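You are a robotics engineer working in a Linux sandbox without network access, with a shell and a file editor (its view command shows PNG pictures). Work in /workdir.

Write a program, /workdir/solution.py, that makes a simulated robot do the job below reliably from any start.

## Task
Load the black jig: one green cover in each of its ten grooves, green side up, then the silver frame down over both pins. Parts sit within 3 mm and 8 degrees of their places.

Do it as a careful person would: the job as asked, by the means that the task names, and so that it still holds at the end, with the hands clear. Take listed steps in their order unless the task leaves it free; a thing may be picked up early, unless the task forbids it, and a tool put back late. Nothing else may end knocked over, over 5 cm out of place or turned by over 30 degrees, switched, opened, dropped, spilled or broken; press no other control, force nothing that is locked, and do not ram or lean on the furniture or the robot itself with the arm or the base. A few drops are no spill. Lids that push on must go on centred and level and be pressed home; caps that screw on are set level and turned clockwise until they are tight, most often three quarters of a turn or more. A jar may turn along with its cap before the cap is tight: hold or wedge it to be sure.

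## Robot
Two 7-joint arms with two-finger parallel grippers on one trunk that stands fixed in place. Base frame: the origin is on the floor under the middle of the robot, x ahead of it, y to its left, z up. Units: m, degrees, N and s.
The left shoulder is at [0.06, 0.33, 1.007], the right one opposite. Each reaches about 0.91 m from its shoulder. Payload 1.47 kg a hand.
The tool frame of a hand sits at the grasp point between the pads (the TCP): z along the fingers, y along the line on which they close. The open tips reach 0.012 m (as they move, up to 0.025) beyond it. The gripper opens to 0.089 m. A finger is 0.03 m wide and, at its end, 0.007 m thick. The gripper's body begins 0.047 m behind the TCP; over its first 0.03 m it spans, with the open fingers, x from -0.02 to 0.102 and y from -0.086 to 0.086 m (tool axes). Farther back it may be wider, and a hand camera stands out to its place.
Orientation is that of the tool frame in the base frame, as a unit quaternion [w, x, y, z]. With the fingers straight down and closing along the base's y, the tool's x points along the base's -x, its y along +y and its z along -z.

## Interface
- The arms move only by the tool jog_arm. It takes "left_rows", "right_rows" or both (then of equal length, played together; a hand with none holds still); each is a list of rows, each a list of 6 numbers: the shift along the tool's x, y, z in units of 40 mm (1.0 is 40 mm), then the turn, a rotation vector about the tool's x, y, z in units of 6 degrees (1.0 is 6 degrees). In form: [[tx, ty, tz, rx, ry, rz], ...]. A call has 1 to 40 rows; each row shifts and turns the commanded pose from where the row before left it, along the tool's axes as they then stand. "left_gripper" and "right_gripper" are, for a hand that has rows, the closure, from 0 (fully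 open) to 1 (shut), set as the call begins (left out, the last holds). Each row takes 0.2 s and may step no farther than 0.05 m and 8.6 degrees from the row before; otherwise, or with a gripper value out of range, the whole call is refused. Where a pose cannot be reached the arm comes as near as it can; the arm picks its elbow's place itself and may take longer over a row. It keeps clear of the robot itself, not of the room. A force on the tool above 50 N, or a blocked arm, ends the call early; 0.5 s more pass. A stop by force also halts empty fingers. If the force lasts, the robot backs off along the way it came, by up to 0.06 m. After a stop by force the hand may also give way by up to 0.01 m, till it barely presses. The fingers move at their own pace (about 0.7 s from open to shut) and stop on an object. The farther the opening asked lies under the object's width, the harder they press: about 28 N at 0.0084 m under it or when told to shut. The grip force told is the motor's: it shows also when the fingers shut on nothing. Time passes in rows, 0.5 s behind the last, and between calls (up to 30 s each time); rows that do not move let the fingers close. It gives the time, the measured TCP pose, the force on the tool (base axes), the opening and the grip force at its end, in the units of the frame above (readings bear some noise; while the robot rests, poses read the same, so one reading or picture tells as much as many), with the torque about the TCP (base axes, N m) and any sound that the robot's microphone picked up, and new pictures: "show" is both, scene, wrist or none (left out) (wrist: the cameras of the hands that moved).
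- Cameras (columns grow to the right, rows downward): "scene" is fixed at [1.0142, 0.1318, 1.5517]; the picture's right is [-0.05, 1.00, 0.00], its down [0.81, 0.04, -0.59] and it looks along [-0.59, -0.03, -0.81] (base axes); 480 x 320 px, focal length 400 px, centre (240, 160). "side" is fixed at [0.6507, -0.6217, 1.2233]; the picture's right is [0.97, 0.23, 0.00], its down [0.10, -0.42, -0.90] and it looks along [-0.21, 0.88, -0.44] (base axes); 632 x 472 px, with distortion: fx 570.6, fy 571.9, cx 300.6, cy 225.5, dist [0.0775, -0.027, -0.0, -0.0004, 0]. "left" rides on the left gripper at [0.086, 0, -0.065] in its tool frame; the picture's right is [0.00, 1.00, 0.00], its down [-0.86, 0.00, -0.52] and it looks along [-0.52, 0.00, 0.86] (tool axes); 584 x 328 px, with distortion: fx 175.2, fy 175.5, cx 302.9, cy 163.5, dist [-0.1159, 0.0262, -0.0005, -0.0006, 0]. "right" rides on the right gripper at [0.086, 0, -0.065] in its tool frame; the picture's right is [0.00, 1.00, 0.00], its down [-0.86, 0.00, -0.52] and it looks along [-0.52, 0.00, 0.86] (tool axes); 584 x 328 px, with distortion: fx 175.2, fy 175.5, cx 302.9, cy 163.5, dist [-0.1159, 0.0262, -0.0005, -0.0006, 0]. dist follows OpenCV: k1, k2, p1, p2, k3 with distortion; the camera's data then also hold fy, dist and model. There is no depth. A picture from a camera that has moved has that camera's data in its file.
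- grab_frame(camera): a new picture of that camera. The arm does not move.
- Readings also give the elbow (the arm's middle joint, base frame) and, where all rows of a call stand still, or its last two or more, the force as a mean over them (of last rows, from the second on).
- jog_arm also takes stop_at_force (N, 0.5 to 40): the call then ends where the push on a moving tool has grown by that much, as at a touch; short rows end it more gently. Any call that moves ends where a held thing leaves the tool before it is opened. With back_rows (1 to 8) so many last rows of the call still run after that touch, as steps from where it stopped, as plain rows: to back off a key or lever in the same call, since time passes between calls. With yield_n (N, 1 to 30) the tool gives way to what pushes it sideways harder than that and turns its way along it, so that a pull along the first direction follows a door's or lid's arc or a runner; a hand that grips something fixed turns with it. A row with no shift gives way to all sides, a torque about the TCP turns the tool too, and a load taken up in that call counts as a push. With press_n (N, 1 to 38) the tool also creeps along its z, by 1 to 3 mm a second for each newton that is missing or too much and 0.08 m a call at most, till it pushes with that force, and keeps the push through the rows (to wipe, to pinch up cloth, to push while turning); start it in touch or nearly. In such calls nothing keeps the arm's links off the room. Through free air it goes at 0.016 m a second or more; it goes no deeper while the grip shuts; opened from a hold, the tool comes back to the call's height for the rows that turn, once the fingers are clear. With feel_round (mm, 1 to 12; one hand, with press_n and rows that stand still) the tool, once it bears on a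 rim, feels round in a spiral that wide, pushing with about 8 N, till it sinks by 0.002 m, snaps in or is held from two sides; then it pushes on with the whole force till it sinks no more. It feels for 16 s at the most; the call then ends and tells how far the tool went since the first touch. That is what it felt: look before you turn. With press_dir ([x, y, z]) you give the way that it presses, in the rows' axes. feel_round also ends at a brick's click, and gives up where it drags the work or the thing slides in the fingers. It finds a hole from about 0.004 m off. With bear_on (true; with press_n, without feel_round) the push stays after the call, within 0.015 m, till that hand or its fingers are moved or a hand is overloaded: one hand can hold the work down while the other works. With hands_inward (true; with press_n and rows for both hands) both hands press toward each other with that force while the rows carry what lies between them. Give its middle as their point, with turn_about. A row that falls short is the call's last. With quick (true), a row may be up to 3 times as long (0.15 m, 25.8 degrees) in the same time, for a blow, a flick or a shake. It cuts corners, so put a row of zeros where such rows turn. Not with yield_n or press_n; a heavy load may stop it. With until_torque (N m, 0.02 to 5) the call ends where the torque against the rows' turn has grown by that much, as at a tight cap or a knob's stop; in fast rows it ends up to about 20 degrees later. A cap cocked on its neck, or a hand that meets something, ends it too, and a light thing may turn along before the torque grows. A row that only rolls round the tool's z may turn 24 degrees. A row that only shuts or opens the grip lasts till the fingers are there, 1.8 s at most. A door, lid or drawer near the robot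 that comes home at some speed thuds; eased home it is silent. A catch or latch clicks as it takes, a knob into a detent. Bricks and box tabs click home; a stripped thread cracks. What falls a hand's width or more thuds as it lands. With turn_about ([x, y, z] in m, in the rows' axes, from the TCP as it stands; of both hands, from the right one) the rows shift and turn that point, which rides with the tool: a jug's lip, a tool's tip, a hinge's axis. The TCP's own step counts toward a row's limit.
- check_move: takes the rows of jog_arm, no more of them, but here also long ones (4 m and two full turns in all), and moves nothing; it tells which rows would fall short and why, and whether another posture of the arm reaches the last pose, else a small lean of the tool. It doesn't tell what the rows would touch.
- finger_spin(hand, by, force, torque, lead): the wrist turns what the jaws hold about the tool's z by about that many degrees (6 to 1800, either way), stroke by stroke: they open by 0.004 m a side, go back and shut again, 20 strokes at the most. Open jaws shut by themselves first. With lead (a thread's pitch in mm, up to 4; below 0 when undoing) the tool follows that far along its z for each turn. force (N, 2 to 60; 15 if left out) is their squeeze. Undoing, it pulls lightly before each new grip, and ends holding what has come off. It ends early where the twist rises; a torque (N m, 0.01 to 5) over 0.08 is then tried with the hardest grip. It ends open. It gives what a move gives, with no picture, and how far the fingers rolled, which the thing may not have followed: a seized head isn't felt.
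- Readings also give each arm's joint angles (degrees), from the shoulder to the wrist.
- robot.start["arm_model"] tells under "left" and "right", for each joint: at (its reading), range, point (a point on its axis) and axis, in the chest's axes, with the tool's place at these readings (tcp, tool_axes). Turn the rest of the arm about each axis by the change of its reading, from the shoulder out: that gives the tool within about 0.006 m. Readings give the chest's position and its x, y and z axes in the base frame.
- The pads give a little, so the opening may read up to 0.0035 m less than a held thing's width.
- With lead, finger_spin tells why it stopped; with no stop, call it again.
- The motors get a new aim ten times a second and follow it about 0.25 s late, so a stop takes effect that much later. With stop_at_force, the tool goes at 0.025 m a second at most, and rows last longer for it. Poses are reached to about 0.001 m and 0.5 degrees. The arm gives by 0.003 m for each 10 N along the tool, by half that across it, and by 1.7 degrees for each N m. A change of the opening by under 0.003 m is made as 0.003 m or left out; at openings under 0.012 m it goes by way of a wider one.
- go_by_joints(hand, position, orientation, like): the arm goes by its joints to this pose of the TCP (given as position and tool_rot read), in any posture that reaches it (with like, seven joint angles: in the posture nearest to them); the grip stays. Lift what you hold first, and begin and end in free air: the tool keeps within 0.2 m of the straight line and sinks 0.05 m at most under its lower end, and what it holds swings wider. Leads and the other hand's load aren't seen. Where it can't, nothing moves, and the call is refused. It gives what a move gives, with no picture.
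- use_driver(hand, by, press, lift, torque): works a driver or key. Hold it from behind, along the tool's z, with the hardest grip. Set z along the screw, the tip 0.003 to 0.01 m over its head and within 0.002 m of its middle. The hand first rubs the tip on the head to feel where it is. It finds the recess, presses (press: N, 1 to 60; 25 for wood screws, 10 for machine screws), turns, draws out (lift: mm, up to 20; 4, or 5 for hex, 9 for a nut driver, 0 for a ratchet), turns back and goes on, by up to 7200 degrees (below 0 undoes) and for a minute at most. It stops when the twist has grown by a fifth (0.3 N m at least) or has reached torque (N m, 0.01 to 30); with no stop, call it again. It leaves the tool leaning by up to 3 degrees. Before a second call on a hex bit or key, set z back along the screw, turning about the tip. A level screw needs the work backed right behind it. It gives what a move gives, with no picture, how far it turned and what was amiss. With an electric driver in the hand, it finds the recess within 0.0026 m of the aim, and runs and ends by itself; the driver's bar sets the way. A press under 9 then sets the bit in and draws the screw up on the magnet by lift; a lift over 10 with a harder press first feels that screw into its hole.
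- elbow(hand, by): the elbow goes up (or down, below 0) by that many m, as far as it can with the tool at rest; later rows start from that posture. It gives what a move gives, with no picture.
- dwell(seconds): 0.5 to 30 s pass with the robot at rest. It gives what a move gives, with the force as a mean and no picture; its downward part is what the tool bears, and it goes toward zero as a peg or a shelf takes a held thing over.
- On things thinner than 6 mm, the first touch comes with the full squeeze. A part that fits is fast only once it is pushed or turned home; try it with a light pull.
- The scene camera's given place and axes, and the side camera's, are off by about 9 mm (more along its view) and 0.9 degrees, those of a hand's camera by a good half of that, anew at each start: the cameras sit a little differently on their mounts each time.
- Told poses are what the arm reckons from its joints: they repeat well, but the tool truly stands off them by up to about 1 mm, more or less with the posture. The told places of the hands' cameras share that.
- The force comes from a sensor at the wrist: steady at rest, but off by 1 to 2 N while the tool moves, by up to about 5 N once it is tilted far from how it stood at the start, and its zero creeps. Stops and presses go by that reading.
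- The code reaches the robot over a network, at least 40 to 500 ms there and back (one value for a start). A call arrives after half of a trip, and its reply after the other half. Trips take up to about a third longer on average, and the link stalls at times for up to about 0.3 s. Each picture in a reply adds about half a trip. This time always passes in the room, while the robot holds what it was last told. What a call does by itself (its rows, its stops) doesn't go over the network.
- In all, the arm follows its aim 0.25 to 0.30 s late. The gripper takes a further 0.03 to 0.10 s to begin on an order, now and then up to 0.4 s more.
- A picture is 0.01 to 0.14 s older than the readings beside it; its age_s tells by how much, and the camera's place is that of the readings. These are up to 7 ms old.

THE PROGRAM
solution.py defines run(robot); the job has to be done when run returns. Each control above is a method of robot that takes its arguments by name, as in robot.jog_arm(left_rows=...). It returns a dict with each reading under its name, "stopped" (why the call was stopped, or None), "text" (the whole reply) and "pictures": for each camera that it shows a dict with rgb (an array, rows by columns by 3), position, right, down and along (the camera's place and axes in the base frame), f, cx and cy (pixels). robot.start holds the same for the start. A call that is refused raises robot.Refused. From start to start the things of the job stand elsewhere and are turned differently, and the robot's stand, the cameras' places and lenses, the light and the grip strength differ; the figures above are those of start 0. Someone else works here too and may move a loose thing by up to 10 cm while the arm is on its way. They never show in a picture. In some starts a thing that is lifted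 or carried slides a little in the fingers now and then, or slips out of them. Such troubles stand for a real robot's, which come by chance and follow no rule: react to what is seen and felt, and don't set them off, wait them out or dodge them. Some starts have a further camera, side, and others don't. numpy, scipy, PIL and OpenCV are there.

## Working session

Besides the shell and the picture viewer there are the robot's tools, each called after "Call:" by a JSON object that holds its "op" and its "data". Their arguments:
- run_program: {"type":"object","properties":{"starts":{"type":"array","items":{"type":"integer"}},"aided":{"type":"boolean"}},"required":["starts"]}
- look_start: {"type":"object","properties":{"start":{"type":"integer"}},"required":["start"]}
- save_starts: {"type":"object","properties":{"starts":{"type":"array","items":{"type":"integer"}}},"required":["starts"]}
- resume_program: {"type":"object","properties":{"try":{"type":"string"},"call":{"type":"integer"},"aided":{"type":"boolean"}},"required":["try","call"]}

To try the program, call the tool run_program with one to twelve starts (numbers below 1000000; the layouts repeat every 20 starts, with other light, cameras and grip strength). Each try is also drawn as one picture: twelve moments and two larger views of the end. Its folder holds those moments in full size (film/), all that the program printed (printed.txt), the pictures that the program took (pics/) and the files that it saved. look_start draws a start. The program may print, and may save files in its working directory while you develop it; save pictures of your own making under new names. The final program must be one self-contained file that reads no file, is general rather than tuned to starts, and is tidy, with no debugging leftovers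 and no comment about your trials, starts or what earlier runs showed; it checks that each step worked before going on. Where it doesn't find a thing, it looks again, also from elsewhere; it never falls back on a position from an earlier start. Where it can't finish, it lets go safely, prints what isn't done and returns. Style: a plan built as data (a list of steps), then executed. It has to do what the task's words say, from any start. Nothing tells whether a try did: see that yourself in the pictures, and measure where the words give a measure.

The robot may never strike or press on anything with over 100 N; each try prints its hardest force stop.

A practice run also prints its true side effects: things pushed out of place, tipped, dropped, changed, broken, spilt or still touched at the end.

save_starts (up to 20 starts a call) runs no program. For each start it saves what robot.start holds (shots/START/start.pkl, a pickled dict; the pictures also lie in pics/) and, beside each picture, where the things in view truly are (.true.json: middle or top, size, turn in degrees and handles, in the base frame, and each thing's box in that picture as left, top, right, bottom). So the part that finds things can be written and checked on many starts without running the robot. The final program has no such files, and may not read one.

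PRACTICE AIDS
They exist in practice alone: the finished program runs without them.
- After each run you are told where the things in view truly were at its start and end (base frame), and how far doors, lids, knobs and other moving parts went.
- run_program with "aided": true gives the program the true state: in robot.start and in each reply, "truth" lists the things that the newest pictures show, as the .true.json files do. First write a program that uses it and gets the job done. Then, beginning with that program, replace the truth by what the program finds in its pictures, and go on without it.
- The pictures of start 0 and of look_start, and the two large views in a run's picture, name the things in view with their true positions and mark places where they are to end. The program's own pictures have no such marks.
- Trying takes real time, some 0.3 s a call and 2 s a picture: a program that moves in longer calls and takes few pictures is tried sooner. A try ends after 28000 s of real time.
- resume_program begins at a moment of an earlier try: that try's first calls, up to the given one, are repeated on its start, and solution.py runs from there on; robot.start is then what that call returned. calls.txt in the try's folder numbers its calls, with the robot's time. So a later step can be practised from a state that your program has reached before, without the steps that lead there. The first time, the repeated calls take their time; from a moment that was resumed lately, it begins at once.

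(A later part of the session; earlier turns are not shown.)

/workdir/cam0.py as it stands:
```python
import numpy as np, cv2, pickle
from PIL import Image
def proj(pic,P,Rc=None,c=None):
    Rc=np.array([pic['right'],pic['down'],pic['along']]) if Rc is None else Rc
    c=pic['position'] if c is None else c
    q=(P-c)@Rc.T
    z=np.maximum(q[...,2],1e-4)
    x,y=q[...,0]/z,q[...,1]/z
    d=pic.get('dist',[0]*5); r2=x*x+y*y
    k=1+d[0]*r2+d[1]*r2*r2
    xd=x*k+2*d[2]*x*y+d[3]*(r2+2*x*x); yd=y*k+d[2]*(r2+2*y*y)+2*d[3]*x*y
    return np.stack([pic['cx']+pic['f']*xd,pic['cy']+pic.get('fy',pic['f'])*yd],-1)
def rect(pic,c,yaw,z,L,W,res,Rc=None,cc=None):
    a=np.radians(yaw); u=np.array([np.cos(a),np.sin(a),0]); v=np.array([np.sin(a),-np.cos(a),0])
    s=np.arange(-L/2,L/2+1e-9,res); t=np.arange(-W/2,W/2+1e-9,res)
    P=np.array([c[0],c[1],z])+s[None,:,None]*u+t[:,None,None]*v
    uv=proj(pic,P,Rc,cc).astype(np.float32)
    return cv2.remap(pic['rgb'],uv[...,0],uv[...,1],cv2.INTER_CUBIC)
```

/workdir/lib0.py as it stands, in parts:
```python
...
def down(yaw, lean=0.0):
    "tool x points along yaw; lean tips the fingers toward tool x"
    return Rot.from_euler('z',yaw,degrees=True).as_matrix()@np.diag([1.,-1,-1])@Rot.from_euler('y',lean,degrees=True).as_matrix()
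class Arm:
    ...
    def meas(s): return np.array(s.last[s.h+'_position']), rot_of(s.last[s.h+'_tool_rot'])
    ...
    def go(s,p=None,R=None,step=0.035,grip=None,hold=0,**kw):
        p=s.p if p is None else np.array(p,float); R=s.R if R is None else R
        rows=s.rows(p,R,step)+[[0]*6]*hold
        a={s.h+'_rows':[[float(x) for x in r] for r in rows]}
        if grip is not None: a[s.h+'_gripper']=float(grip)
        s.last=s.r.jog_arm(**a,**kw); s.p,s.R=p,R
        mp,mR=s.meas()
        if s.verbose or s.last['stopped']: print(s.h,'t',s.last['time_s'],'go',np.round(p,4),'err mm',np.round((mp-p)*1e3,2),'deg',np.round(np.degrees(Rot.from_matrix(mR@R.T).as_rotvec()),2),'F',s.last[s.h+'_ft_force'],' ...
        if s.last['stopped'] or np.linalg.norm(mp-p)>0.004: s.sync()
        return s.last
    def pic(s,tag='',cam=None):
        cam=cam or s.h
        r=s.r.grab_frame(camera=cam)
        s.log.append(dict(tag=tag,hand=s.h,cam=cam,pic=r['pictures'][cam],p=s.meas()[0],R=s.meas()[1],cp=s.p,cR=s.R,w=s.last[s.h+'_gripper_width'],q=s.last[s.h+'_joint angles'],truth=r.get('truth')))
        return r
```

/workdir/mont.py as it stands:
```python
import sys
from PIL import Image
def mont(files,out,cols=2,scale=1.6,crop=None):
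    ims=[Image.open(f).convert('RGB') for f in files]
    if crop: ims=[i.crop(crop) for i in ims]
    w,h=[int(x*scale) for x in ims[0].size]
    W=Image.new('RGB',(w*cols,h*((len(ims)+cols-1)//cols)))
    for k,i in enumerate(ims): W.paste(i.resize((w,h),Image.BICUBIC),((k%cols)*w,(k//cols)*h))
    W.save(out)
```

View /workdir/pics/m.png

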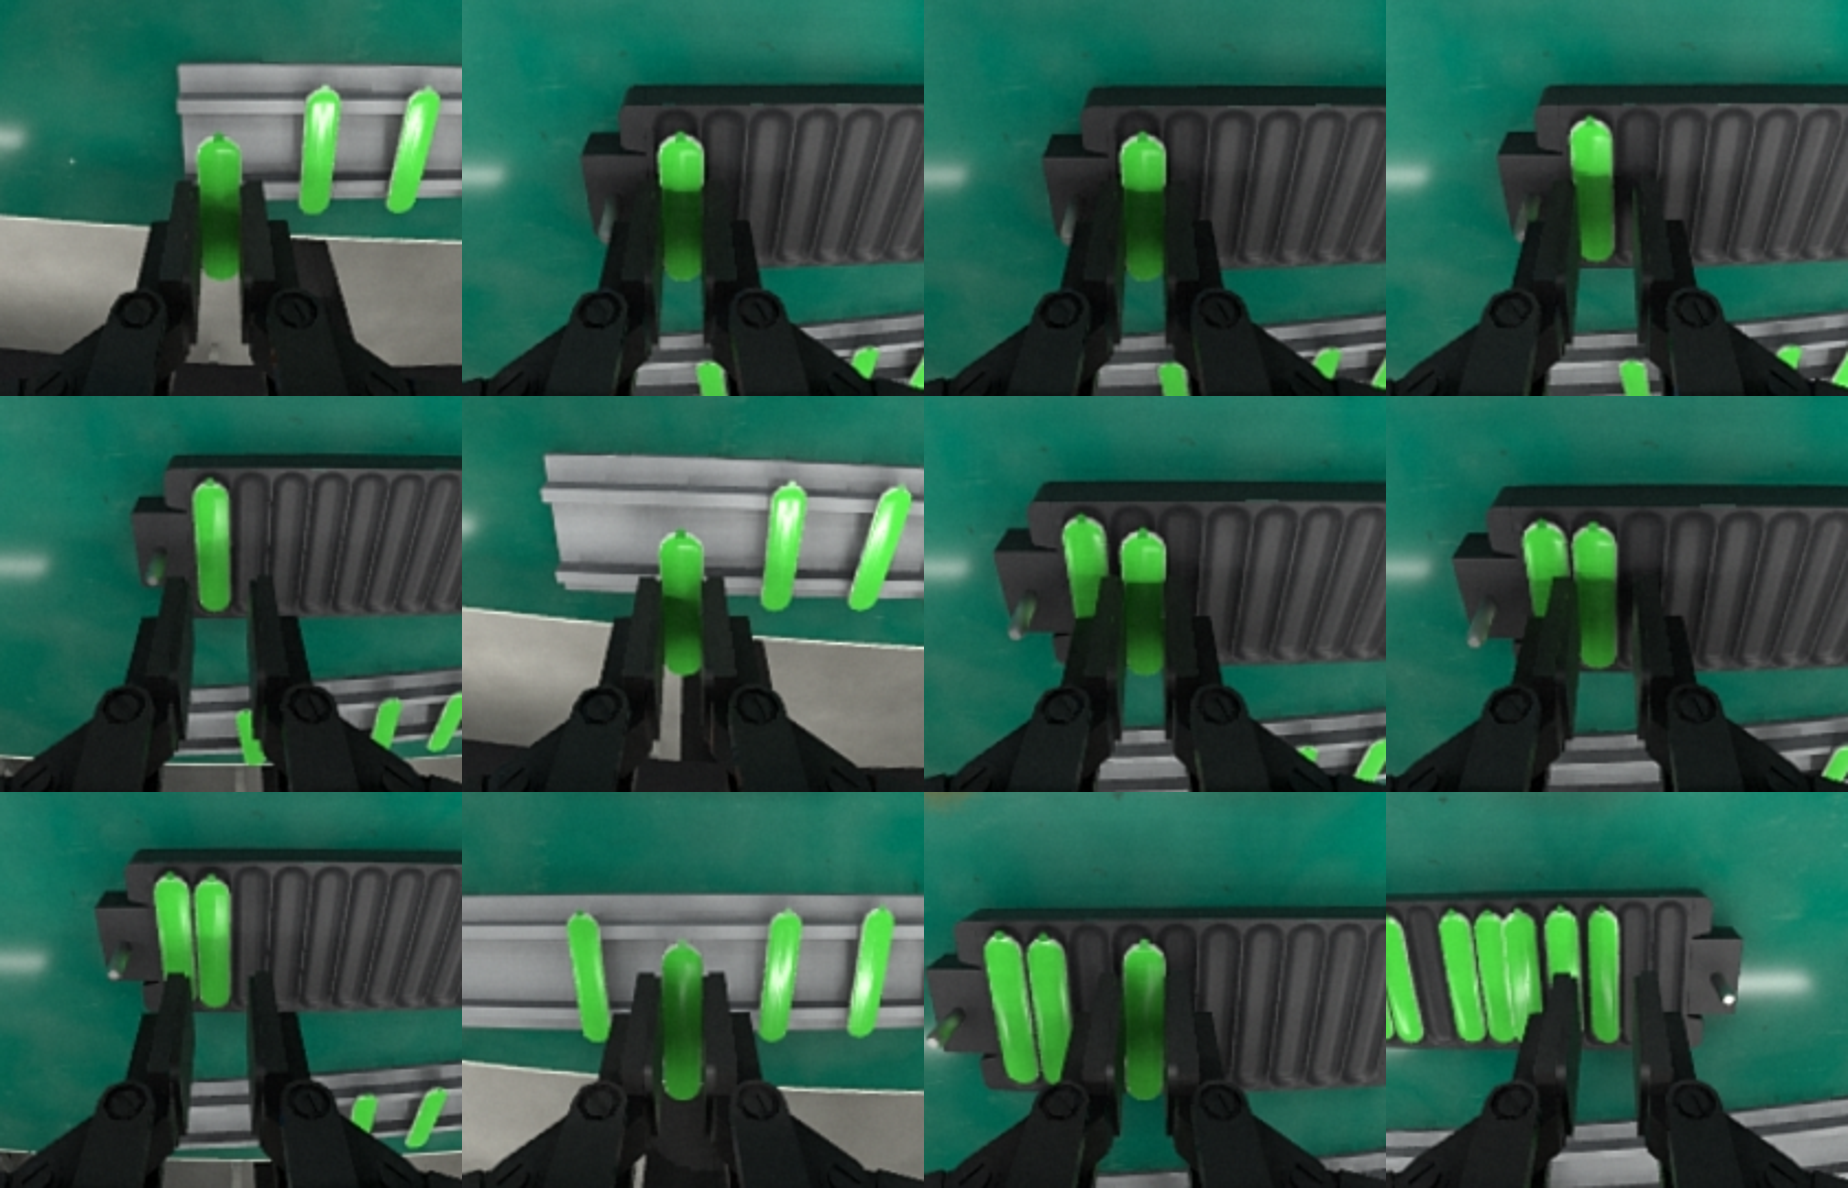

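```bash
cd /workdir; cat > body.py <<'E'
def tr(r,name,near):
    ts=[t for t in r['truth'] if name in t['name']]
    if not ts: return None
    t=min(ts,key=lambda t:np.linalg.norm(np.array(t['centre'][:2])-near[:2])); return t['centre'],t['yaw'],t['tilt'],t['foot_top_z']
def run(robot):
    things=robot.start['truth']
    cov=[t for t in things if t['name']=='green cover']
    L=Arm(robot,'left'); R=Arm(robot,'right')
    R.go([0.33,-0.50,1.05],down(-180-60))
    L.go([0.55,0.15,0.95],down(200)); L.go([0.55,0.15,0.9],down(330))
    def at(c,yaw,lean,z,ahead=-0.006,tip=0.0255):
        Rr=down(yaw,lean); a=np.radians(yaw)
        u=np.array([np.cos(a),np.sin(a),0])
        return np.array([c[0],c[1],z])+ahead*u-Rr@[-0.015,0,tip],Rr
    def touch(A,x,y,lean,g,yaw=0):
        A.go(*at((x,y),yaw,lean,0.81,0),grip=g,hold=3); A.go(*at((x,y),yaw,lean,0.767,0),hold=2)
        A.go(*at((x,y),yaw,lean,0.744,0),step=0.001,stop_at_force=2.5)
        p,Rm=A.meas(); print('TOUCH',A.h,x,y,lean,A.last[A.h+'_gripper_width'],round((p+Rm@[-0.015,0,0.0255])[2],4),A.last[A.h+'_ft_force'])
        A.go(*at((x,y),yaw,lean,0.81,0))
    for x,y in ((0.5,0.28),(0.70,0.28),(0.59,0.0),(0.60,-0.1),(0.715,-0.04)): touch(L,x,y,12,0.85)
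    for g in (0.74,0.5,0.37,0.2,0): touch(L,0.6,0.28,12,g)
    for k in range(10):
        lean=12; ah=0.010 if k in(0,9) else -0.006
        c=np.array(cov[k]['centre']); yaw=cov[k]['yaw']
        L.go(*at(c,yaw,lean,0.805,ah),grip=0.73,hold=2); L.pic('above')
        L.go(*at(c,yaw,lean,0.7722,ah),step=0.015,hold=2)
        L.go(grip=0.9,hold=4)
        L.go(*at(c,yaw,lean,0.803,ah),step=0.015)
        g=np.array([0.65,0.08+(4.5-k)*0.0148])
        L.go(*at(g,0,lean,0.803,ah),hold=2); L.pic('high')
        L.go(*at(g,0,lean,0.779,ah),step=0.012,hold=2); r=L.pic('over'); w=L.last['left_gripper_width']
        L.go(grip=0.8,hold=4)
        L.go(*at(g,0,lean,0.805,ah),hold=2); r=L.pic('after'); print(k,w,'want',g,'placed',tr(r,'green',g),tr(r,'jig',g)[:2])
    L.go([0.61,0.08,0.82],down(0,20),grip=0,hold=2); L.pic('loaded')
    L.go([0.40,0.48,1.0],down(20))
    R.go([0.55,-0.22,0.95],down(90))
    f=np.array([0.674,-0.18]); j=np.array([0.65,0.08])
    R.go(*at(f,120,0,0.81,-0.015,0.0215),grip=0.19,hold=3); R.pic('fabove')
    R.go(*at(f,120,0,0.762,-0.015,0.0215),step=0.015,hold=2)
    R.go(grip=1,hold=5); print(R.last['right_gripper_width'],R.last['right_grasp_force'],R.last['right_mean force'])
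    R.go(*at(f,120,0,0.805,-0.015,0.0215),step=0.015,hold=4); r=R.pic('fheld'); print(R.last['right_gripper_width'],R.last['right_mean force'],tr(r,'frame',f))
    R.go(*at(j,90,0,0.801,-0.015,0.0215),hold=3); r=R.pic('fover'); print(tr(r,'frame',f),R.last['right_joint angles']); R.pic('s','side')
    R.go(*at(j,90,0,0.770,-0.015,0.0215),step=0.001,stop_at_force=4); r=R.pic('fdown'); print(tr(r,'frame',f),tr(r,'jig',f))
    R.go(grip=0.25,hold=4)
    R.go(*at(j,90,0,0.82,-0.015,0.0215),hold=2); r=R.pic('fafter'); print(tr(r,'frame',f),tr(r,'jig',f))
    R.go([0.61,0.08,0.82],down(0,20),grip=0,hold=2); R.pic('final')
    # end grip: right end
    e=j+[0,-0.088]
    R.go(*at(e,0,20,0.82,-0.008),grip=0.66,hold=3); R.pic('eabove')
    R.go(*at(e,0,20,0.7797,-0.008),step=0.002,stop_at_force=4,hold=2)
    R.go(grip=1,hold=5); print(R.last['right_gripper_width'],R.last['right_grasp_force'],R.last['right_mean force'])
    R.go(*at(e,0,20,0.812,-0.008),step=0.003,hold=3); r=R.pic('eheld'); print(tr(r,'frame',f),tr(r,'jig',f),R.last['right_mean force'],R.last['right_moment']); R.pic('s','side')
    R.go(*at(e+[0,-0.25],0,20,0.812,-0.008),hold=10); r=R.pic('eheld'); print(tr(r,'frame',f))
    R.go(*at(e,0,20,0.812,-0.008),hold=20); r=R.pic('eheld'); print(tr(r,'frame',f))
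    pickle.dump(L.log+R.log,open('log.pkl','wb'))
E
sed -i "s/if s.verbose or s.last\['stopped'\]: print/if s.verbose: print/" lib0.py
cat lib0.py body.py > solution.py
```

```text
(no output)
```

Call:
{"op": "run_program", "data": {"starts": [2], "aided": true}}

```text
start 2: the program ran to its end; ended at 324 s after 194 calls; force stops 1, the hardest at 50 N; side effects: jg frame is still touched; picture: runs/006_start2/film.png
truly, at the start (base frame, m): black grooved jig middle [0.65, 0.08, 0.777], turned -90.0 degrees; green cover middle [0.51, 0.171, 0.774], turned 5.0 degrees; green cover middle [0.512, 0.131, 0.774], turned 7.0 degrees; green cover middle [0.515, 0.091, 0.774], turned 7.0 degrees; green cover middle [0.52, 0.05, 0.774], turned 5.0 degrees; green cover middle [0.523, 0.01, 0.774], turned 3.0 degrees; green cover middle [0.527, -0.03, 0.774], turned 5.0 degrees; green cover middle [0.53, -0.07, 0.774], turned 8.0 degrees; green cover middle [0.533, -0.109, 0.774], turned 5.0 degrees; green cover middle [0.537, -0.149, 0.774], turned 3.0 degrees; green cover middle [0.541, -0.189, 0.774], turned 3.0 degrees; hold-down frame middle [0.674, -0.18, 0.764], turned -60.0 degrees; ribbed cover rest middle [0.525, -0.01, 0.766], turned -85.0 degrees; press lever middle [0.859, -0.17, 1.078], turned to -0.0 degrees (shut 0.0, open 80.0)
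truly, at the end (base frame, m): black grooved jig middle [0.65, 0.08, 0.777], turned -90.0 degrees; green cover middle [0.65, 0.146, 0.776], turned 0.0 degrees; green cover middle [0.65, 0.131, 0.776], turned 0.0 degrees; green cover middle [0.649, 0.117, 0.776], turned 0.0 degrees; green cover middle [0.649, 0.102, 0.776], turned -1.0 degrees; green cover middle [0.649, 0.087, 0.776], turned 0.0 degrees; green cover middle [0.65, 0.072, 0.776], turned 0.0 degrees; green cover middle [0.651, 0.058, 0.776], turned 0.0 degrees; green cover middle [0.652, 0.043, 0.776], turned 0.0 degrees; green cover middle [0.649, 0.028, 0.776], turned 1.0 degrees; green cover middle [0.649, 0.013, 0.776], turned 0.0 degrees; hold-down frame middle [0.649, 0.079, 0.815], turned -90.0 degrees; ribbed cover rest middle [0.525, -0.01, 0.766], turned -85.0 degrees; roller wheel middle [0.76, 0.05, 0.775], turned to 0.4 degrees (shut 0.0, open 360.0); hand roller middle [0.76, 0.112, 0.772], turned -90.0 degrees; press ram middle [0.87, -0.13, 0.875], slid to 0.0 (shut 0.0, open 0.028)
truly, parts that move: press lever turns from 0 (shut) to 80 (open) degrees: -0 at the start, -0 to -0 on the way, -0 at the end; roller wheel turns from 0 (shut) to 360 (open) degrees: 0.4 at the start, 0.4 to 0.4 on the way, 0.4 at the end; clear key slides from 0 (shut) to 2 (open) mm: -0 at the start, -0 to -0 on the way, -0 at the end; press ram slides from 0 (shut) to 28 (open) mm: 0 at the start, 0 to 0 on the way, 0 at the end; plus-one key slides from 0 (shut) to 2 (open) mm: -0 at the start, -0 to -0 on the way, -0 at the end
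TOUCH left 0.5 0.28 12 0.0136 0.7596 [0.2, 0.2, 0.2]
TOUCH left 0.7 0.28 12 0.0136 0.7599 [0.3, 0.1, 0.4]
TOUCH left 0.59 0.0 12 0.0136 0.7703 [0.1, -0.1, 0.5]
TOUCH left 0.6 -0.1 12 0.0136 0.7673 [-0.1, 0.6, 0.8]
TOUCH left 0.715 -0.04 12 0.0136 0.76 [-0.1, 0.2, 0.7]
TOUCH left 0.6 0.28 12 0.0228 0.7597 [0.1, 0.1, 0.4]
TOUCH left 0.6 0.28 12 0.0448 0.7581 [0.1, 0.0, 0.3]
TOUCH left 0.6 0.28 12 0.0556 0.7566 [0.3, 0.1, 0.3]
TOUCH left 0.6 0.28 12 0.0708 0.7533 [0.2, -0.1, 0.1]
TOUCH left 0.6 0.28 12 0.0888 0.7471 [0.0, 0.0, 0.6]
0 0.0136 want [0.65   0.1466] placed ([0.651, 0.147, 0.776], 0.0, 0, [0.773, 0.778]) ([0.65, 0.08, 0.777], -90.0)
1 0.0132 want [0.65   0.1318] placed ([0.65, 0.131, 0.776], 0.0, 0, [0.773, 0.778]) ([0.65, 0.08, 0.777], -90.0)
2 0.0132 want [0.65  0.117] placed ([0.65, 0.117, 0.776], 0.0, 0, [0.773, 0.778]) ([0.65, 0.08, 0.777], -90.0)
3 0.0132 want [0.65   0.1022] placed ([0.649, 0.102, 0.776], 0.0, 0, [0.773, 0.778]) ([0.65, 0.08, 0.777], -90.0)
4 0.0132 want [0.65   0.0874] placed ([0.649, 0.088, 0.776], 0.0, 0, [0.773, 0.778]) ([0.65, 0.08, 0.777], -90.0)
5 0.0132 want [0.65   0.0726] placed ([0.65, 0.072, 0.776], 0.0, 0, [0.773, 0.778]) ([0.65, 0.08, 0.777], -90.0)
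6 0.0132 want [0.65   0.0578] placed ([0.651, 0.058, 0.776], -1.0, 0, [0.773, 0.778]) ([0.65, 0.08, 0.777], -90.0)
7 0.0132 want [0.65  0.043] placed ([0.653, 0.043, 0.776], 0.0, 0, [0.773, 0.778]) ([0.65, 0.08, 0.777], -90.0)
8 0.0132 want [0.65   0.0282] placed ([0.649, 0.028, 0.776], 0.0, 0, [0.773, 0.778]) ([0.65, 0.08, 0.777], -90.0)
9 0.0132 want [0.65   0.0134] placed ([0.65, 0.013, 0.776], 0.0, 0, [0.773, 0.778]) ([0.65, 0.08, 0.777], -90.0)
0.056 27.7 [-0.45, 0.02, 0.1]
0.056 [-0.57, -0.02, -1.29] ([0.673, -0.18, 0.807], -60.0, 0, [0.803, 0.811])
([0.648, 0.079, 0.803], -90.0, 0, [0.798, 0.807]) [45.4, 70.0, -33.6, 35.6, 31.8, 79.6, -64.1]
([0.648, 0.08, 0.798], -90.0, 0, [0.794, 0.802]) ([0.65, 0.08, 0.777], -90.0, 0, [0.76, 0.795])
([0.65, 0.079, 0.782], -90.0, 0, [0.778, 0.786]) ([0.65, 0.08, 0.777], -90.0, 0, [0.76, 0.795])
0.02 27.6 [-0.51, 0.13, 0.02]
([0.65, 0.079, 0.815], -90.0, 0, [0.81, 0.819]) ([0.65, 0.08, 0.777], -90.0, 0, [0.76, 0.795]) [-0.7, -0.06, -1.33] [-0.09, -0.1, 0.04]
([0.649, -0.17, 0.814], -90.0, 0, [0.81, 0.818])
([0.649, 0.079, 0.815], -90.0, 0, [0.811, 0.819])
```

```bash
cd /workdir; grep -n -i "force" runs/006_start2/calls.txt | head -5; python3 - <<'E'
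from cam0 import *
from mont import *
log=pickle.load(open('runs/006_start2/log.pkl','rb'))
for i,l in enumerate(log): Image.fromarray(l['pic']['rgb']).save(f'pics/t{i}.png')
print([(i,l['tag']) for i,l in enumerate(log)][38:])
mont([f'pics/t{i}.png' for i in [16,17,38,40,41,42,43,45,47,48,49,51]],'pics/m.png',3,1.08)
E
```

```text
[(38, 'over'), (39, 'after'), (40, 'loaded'), (41, 'fabove'), (42, 'fheld'), (43, 'fover'), (44, 's'), (45, 'fdown'), (46, 'fafter'), (47, 'final'), (48, 'eabove'), (49, 'eheld'), (50, 's'), (51, 'eheld'), (52, 'eheld')]
```

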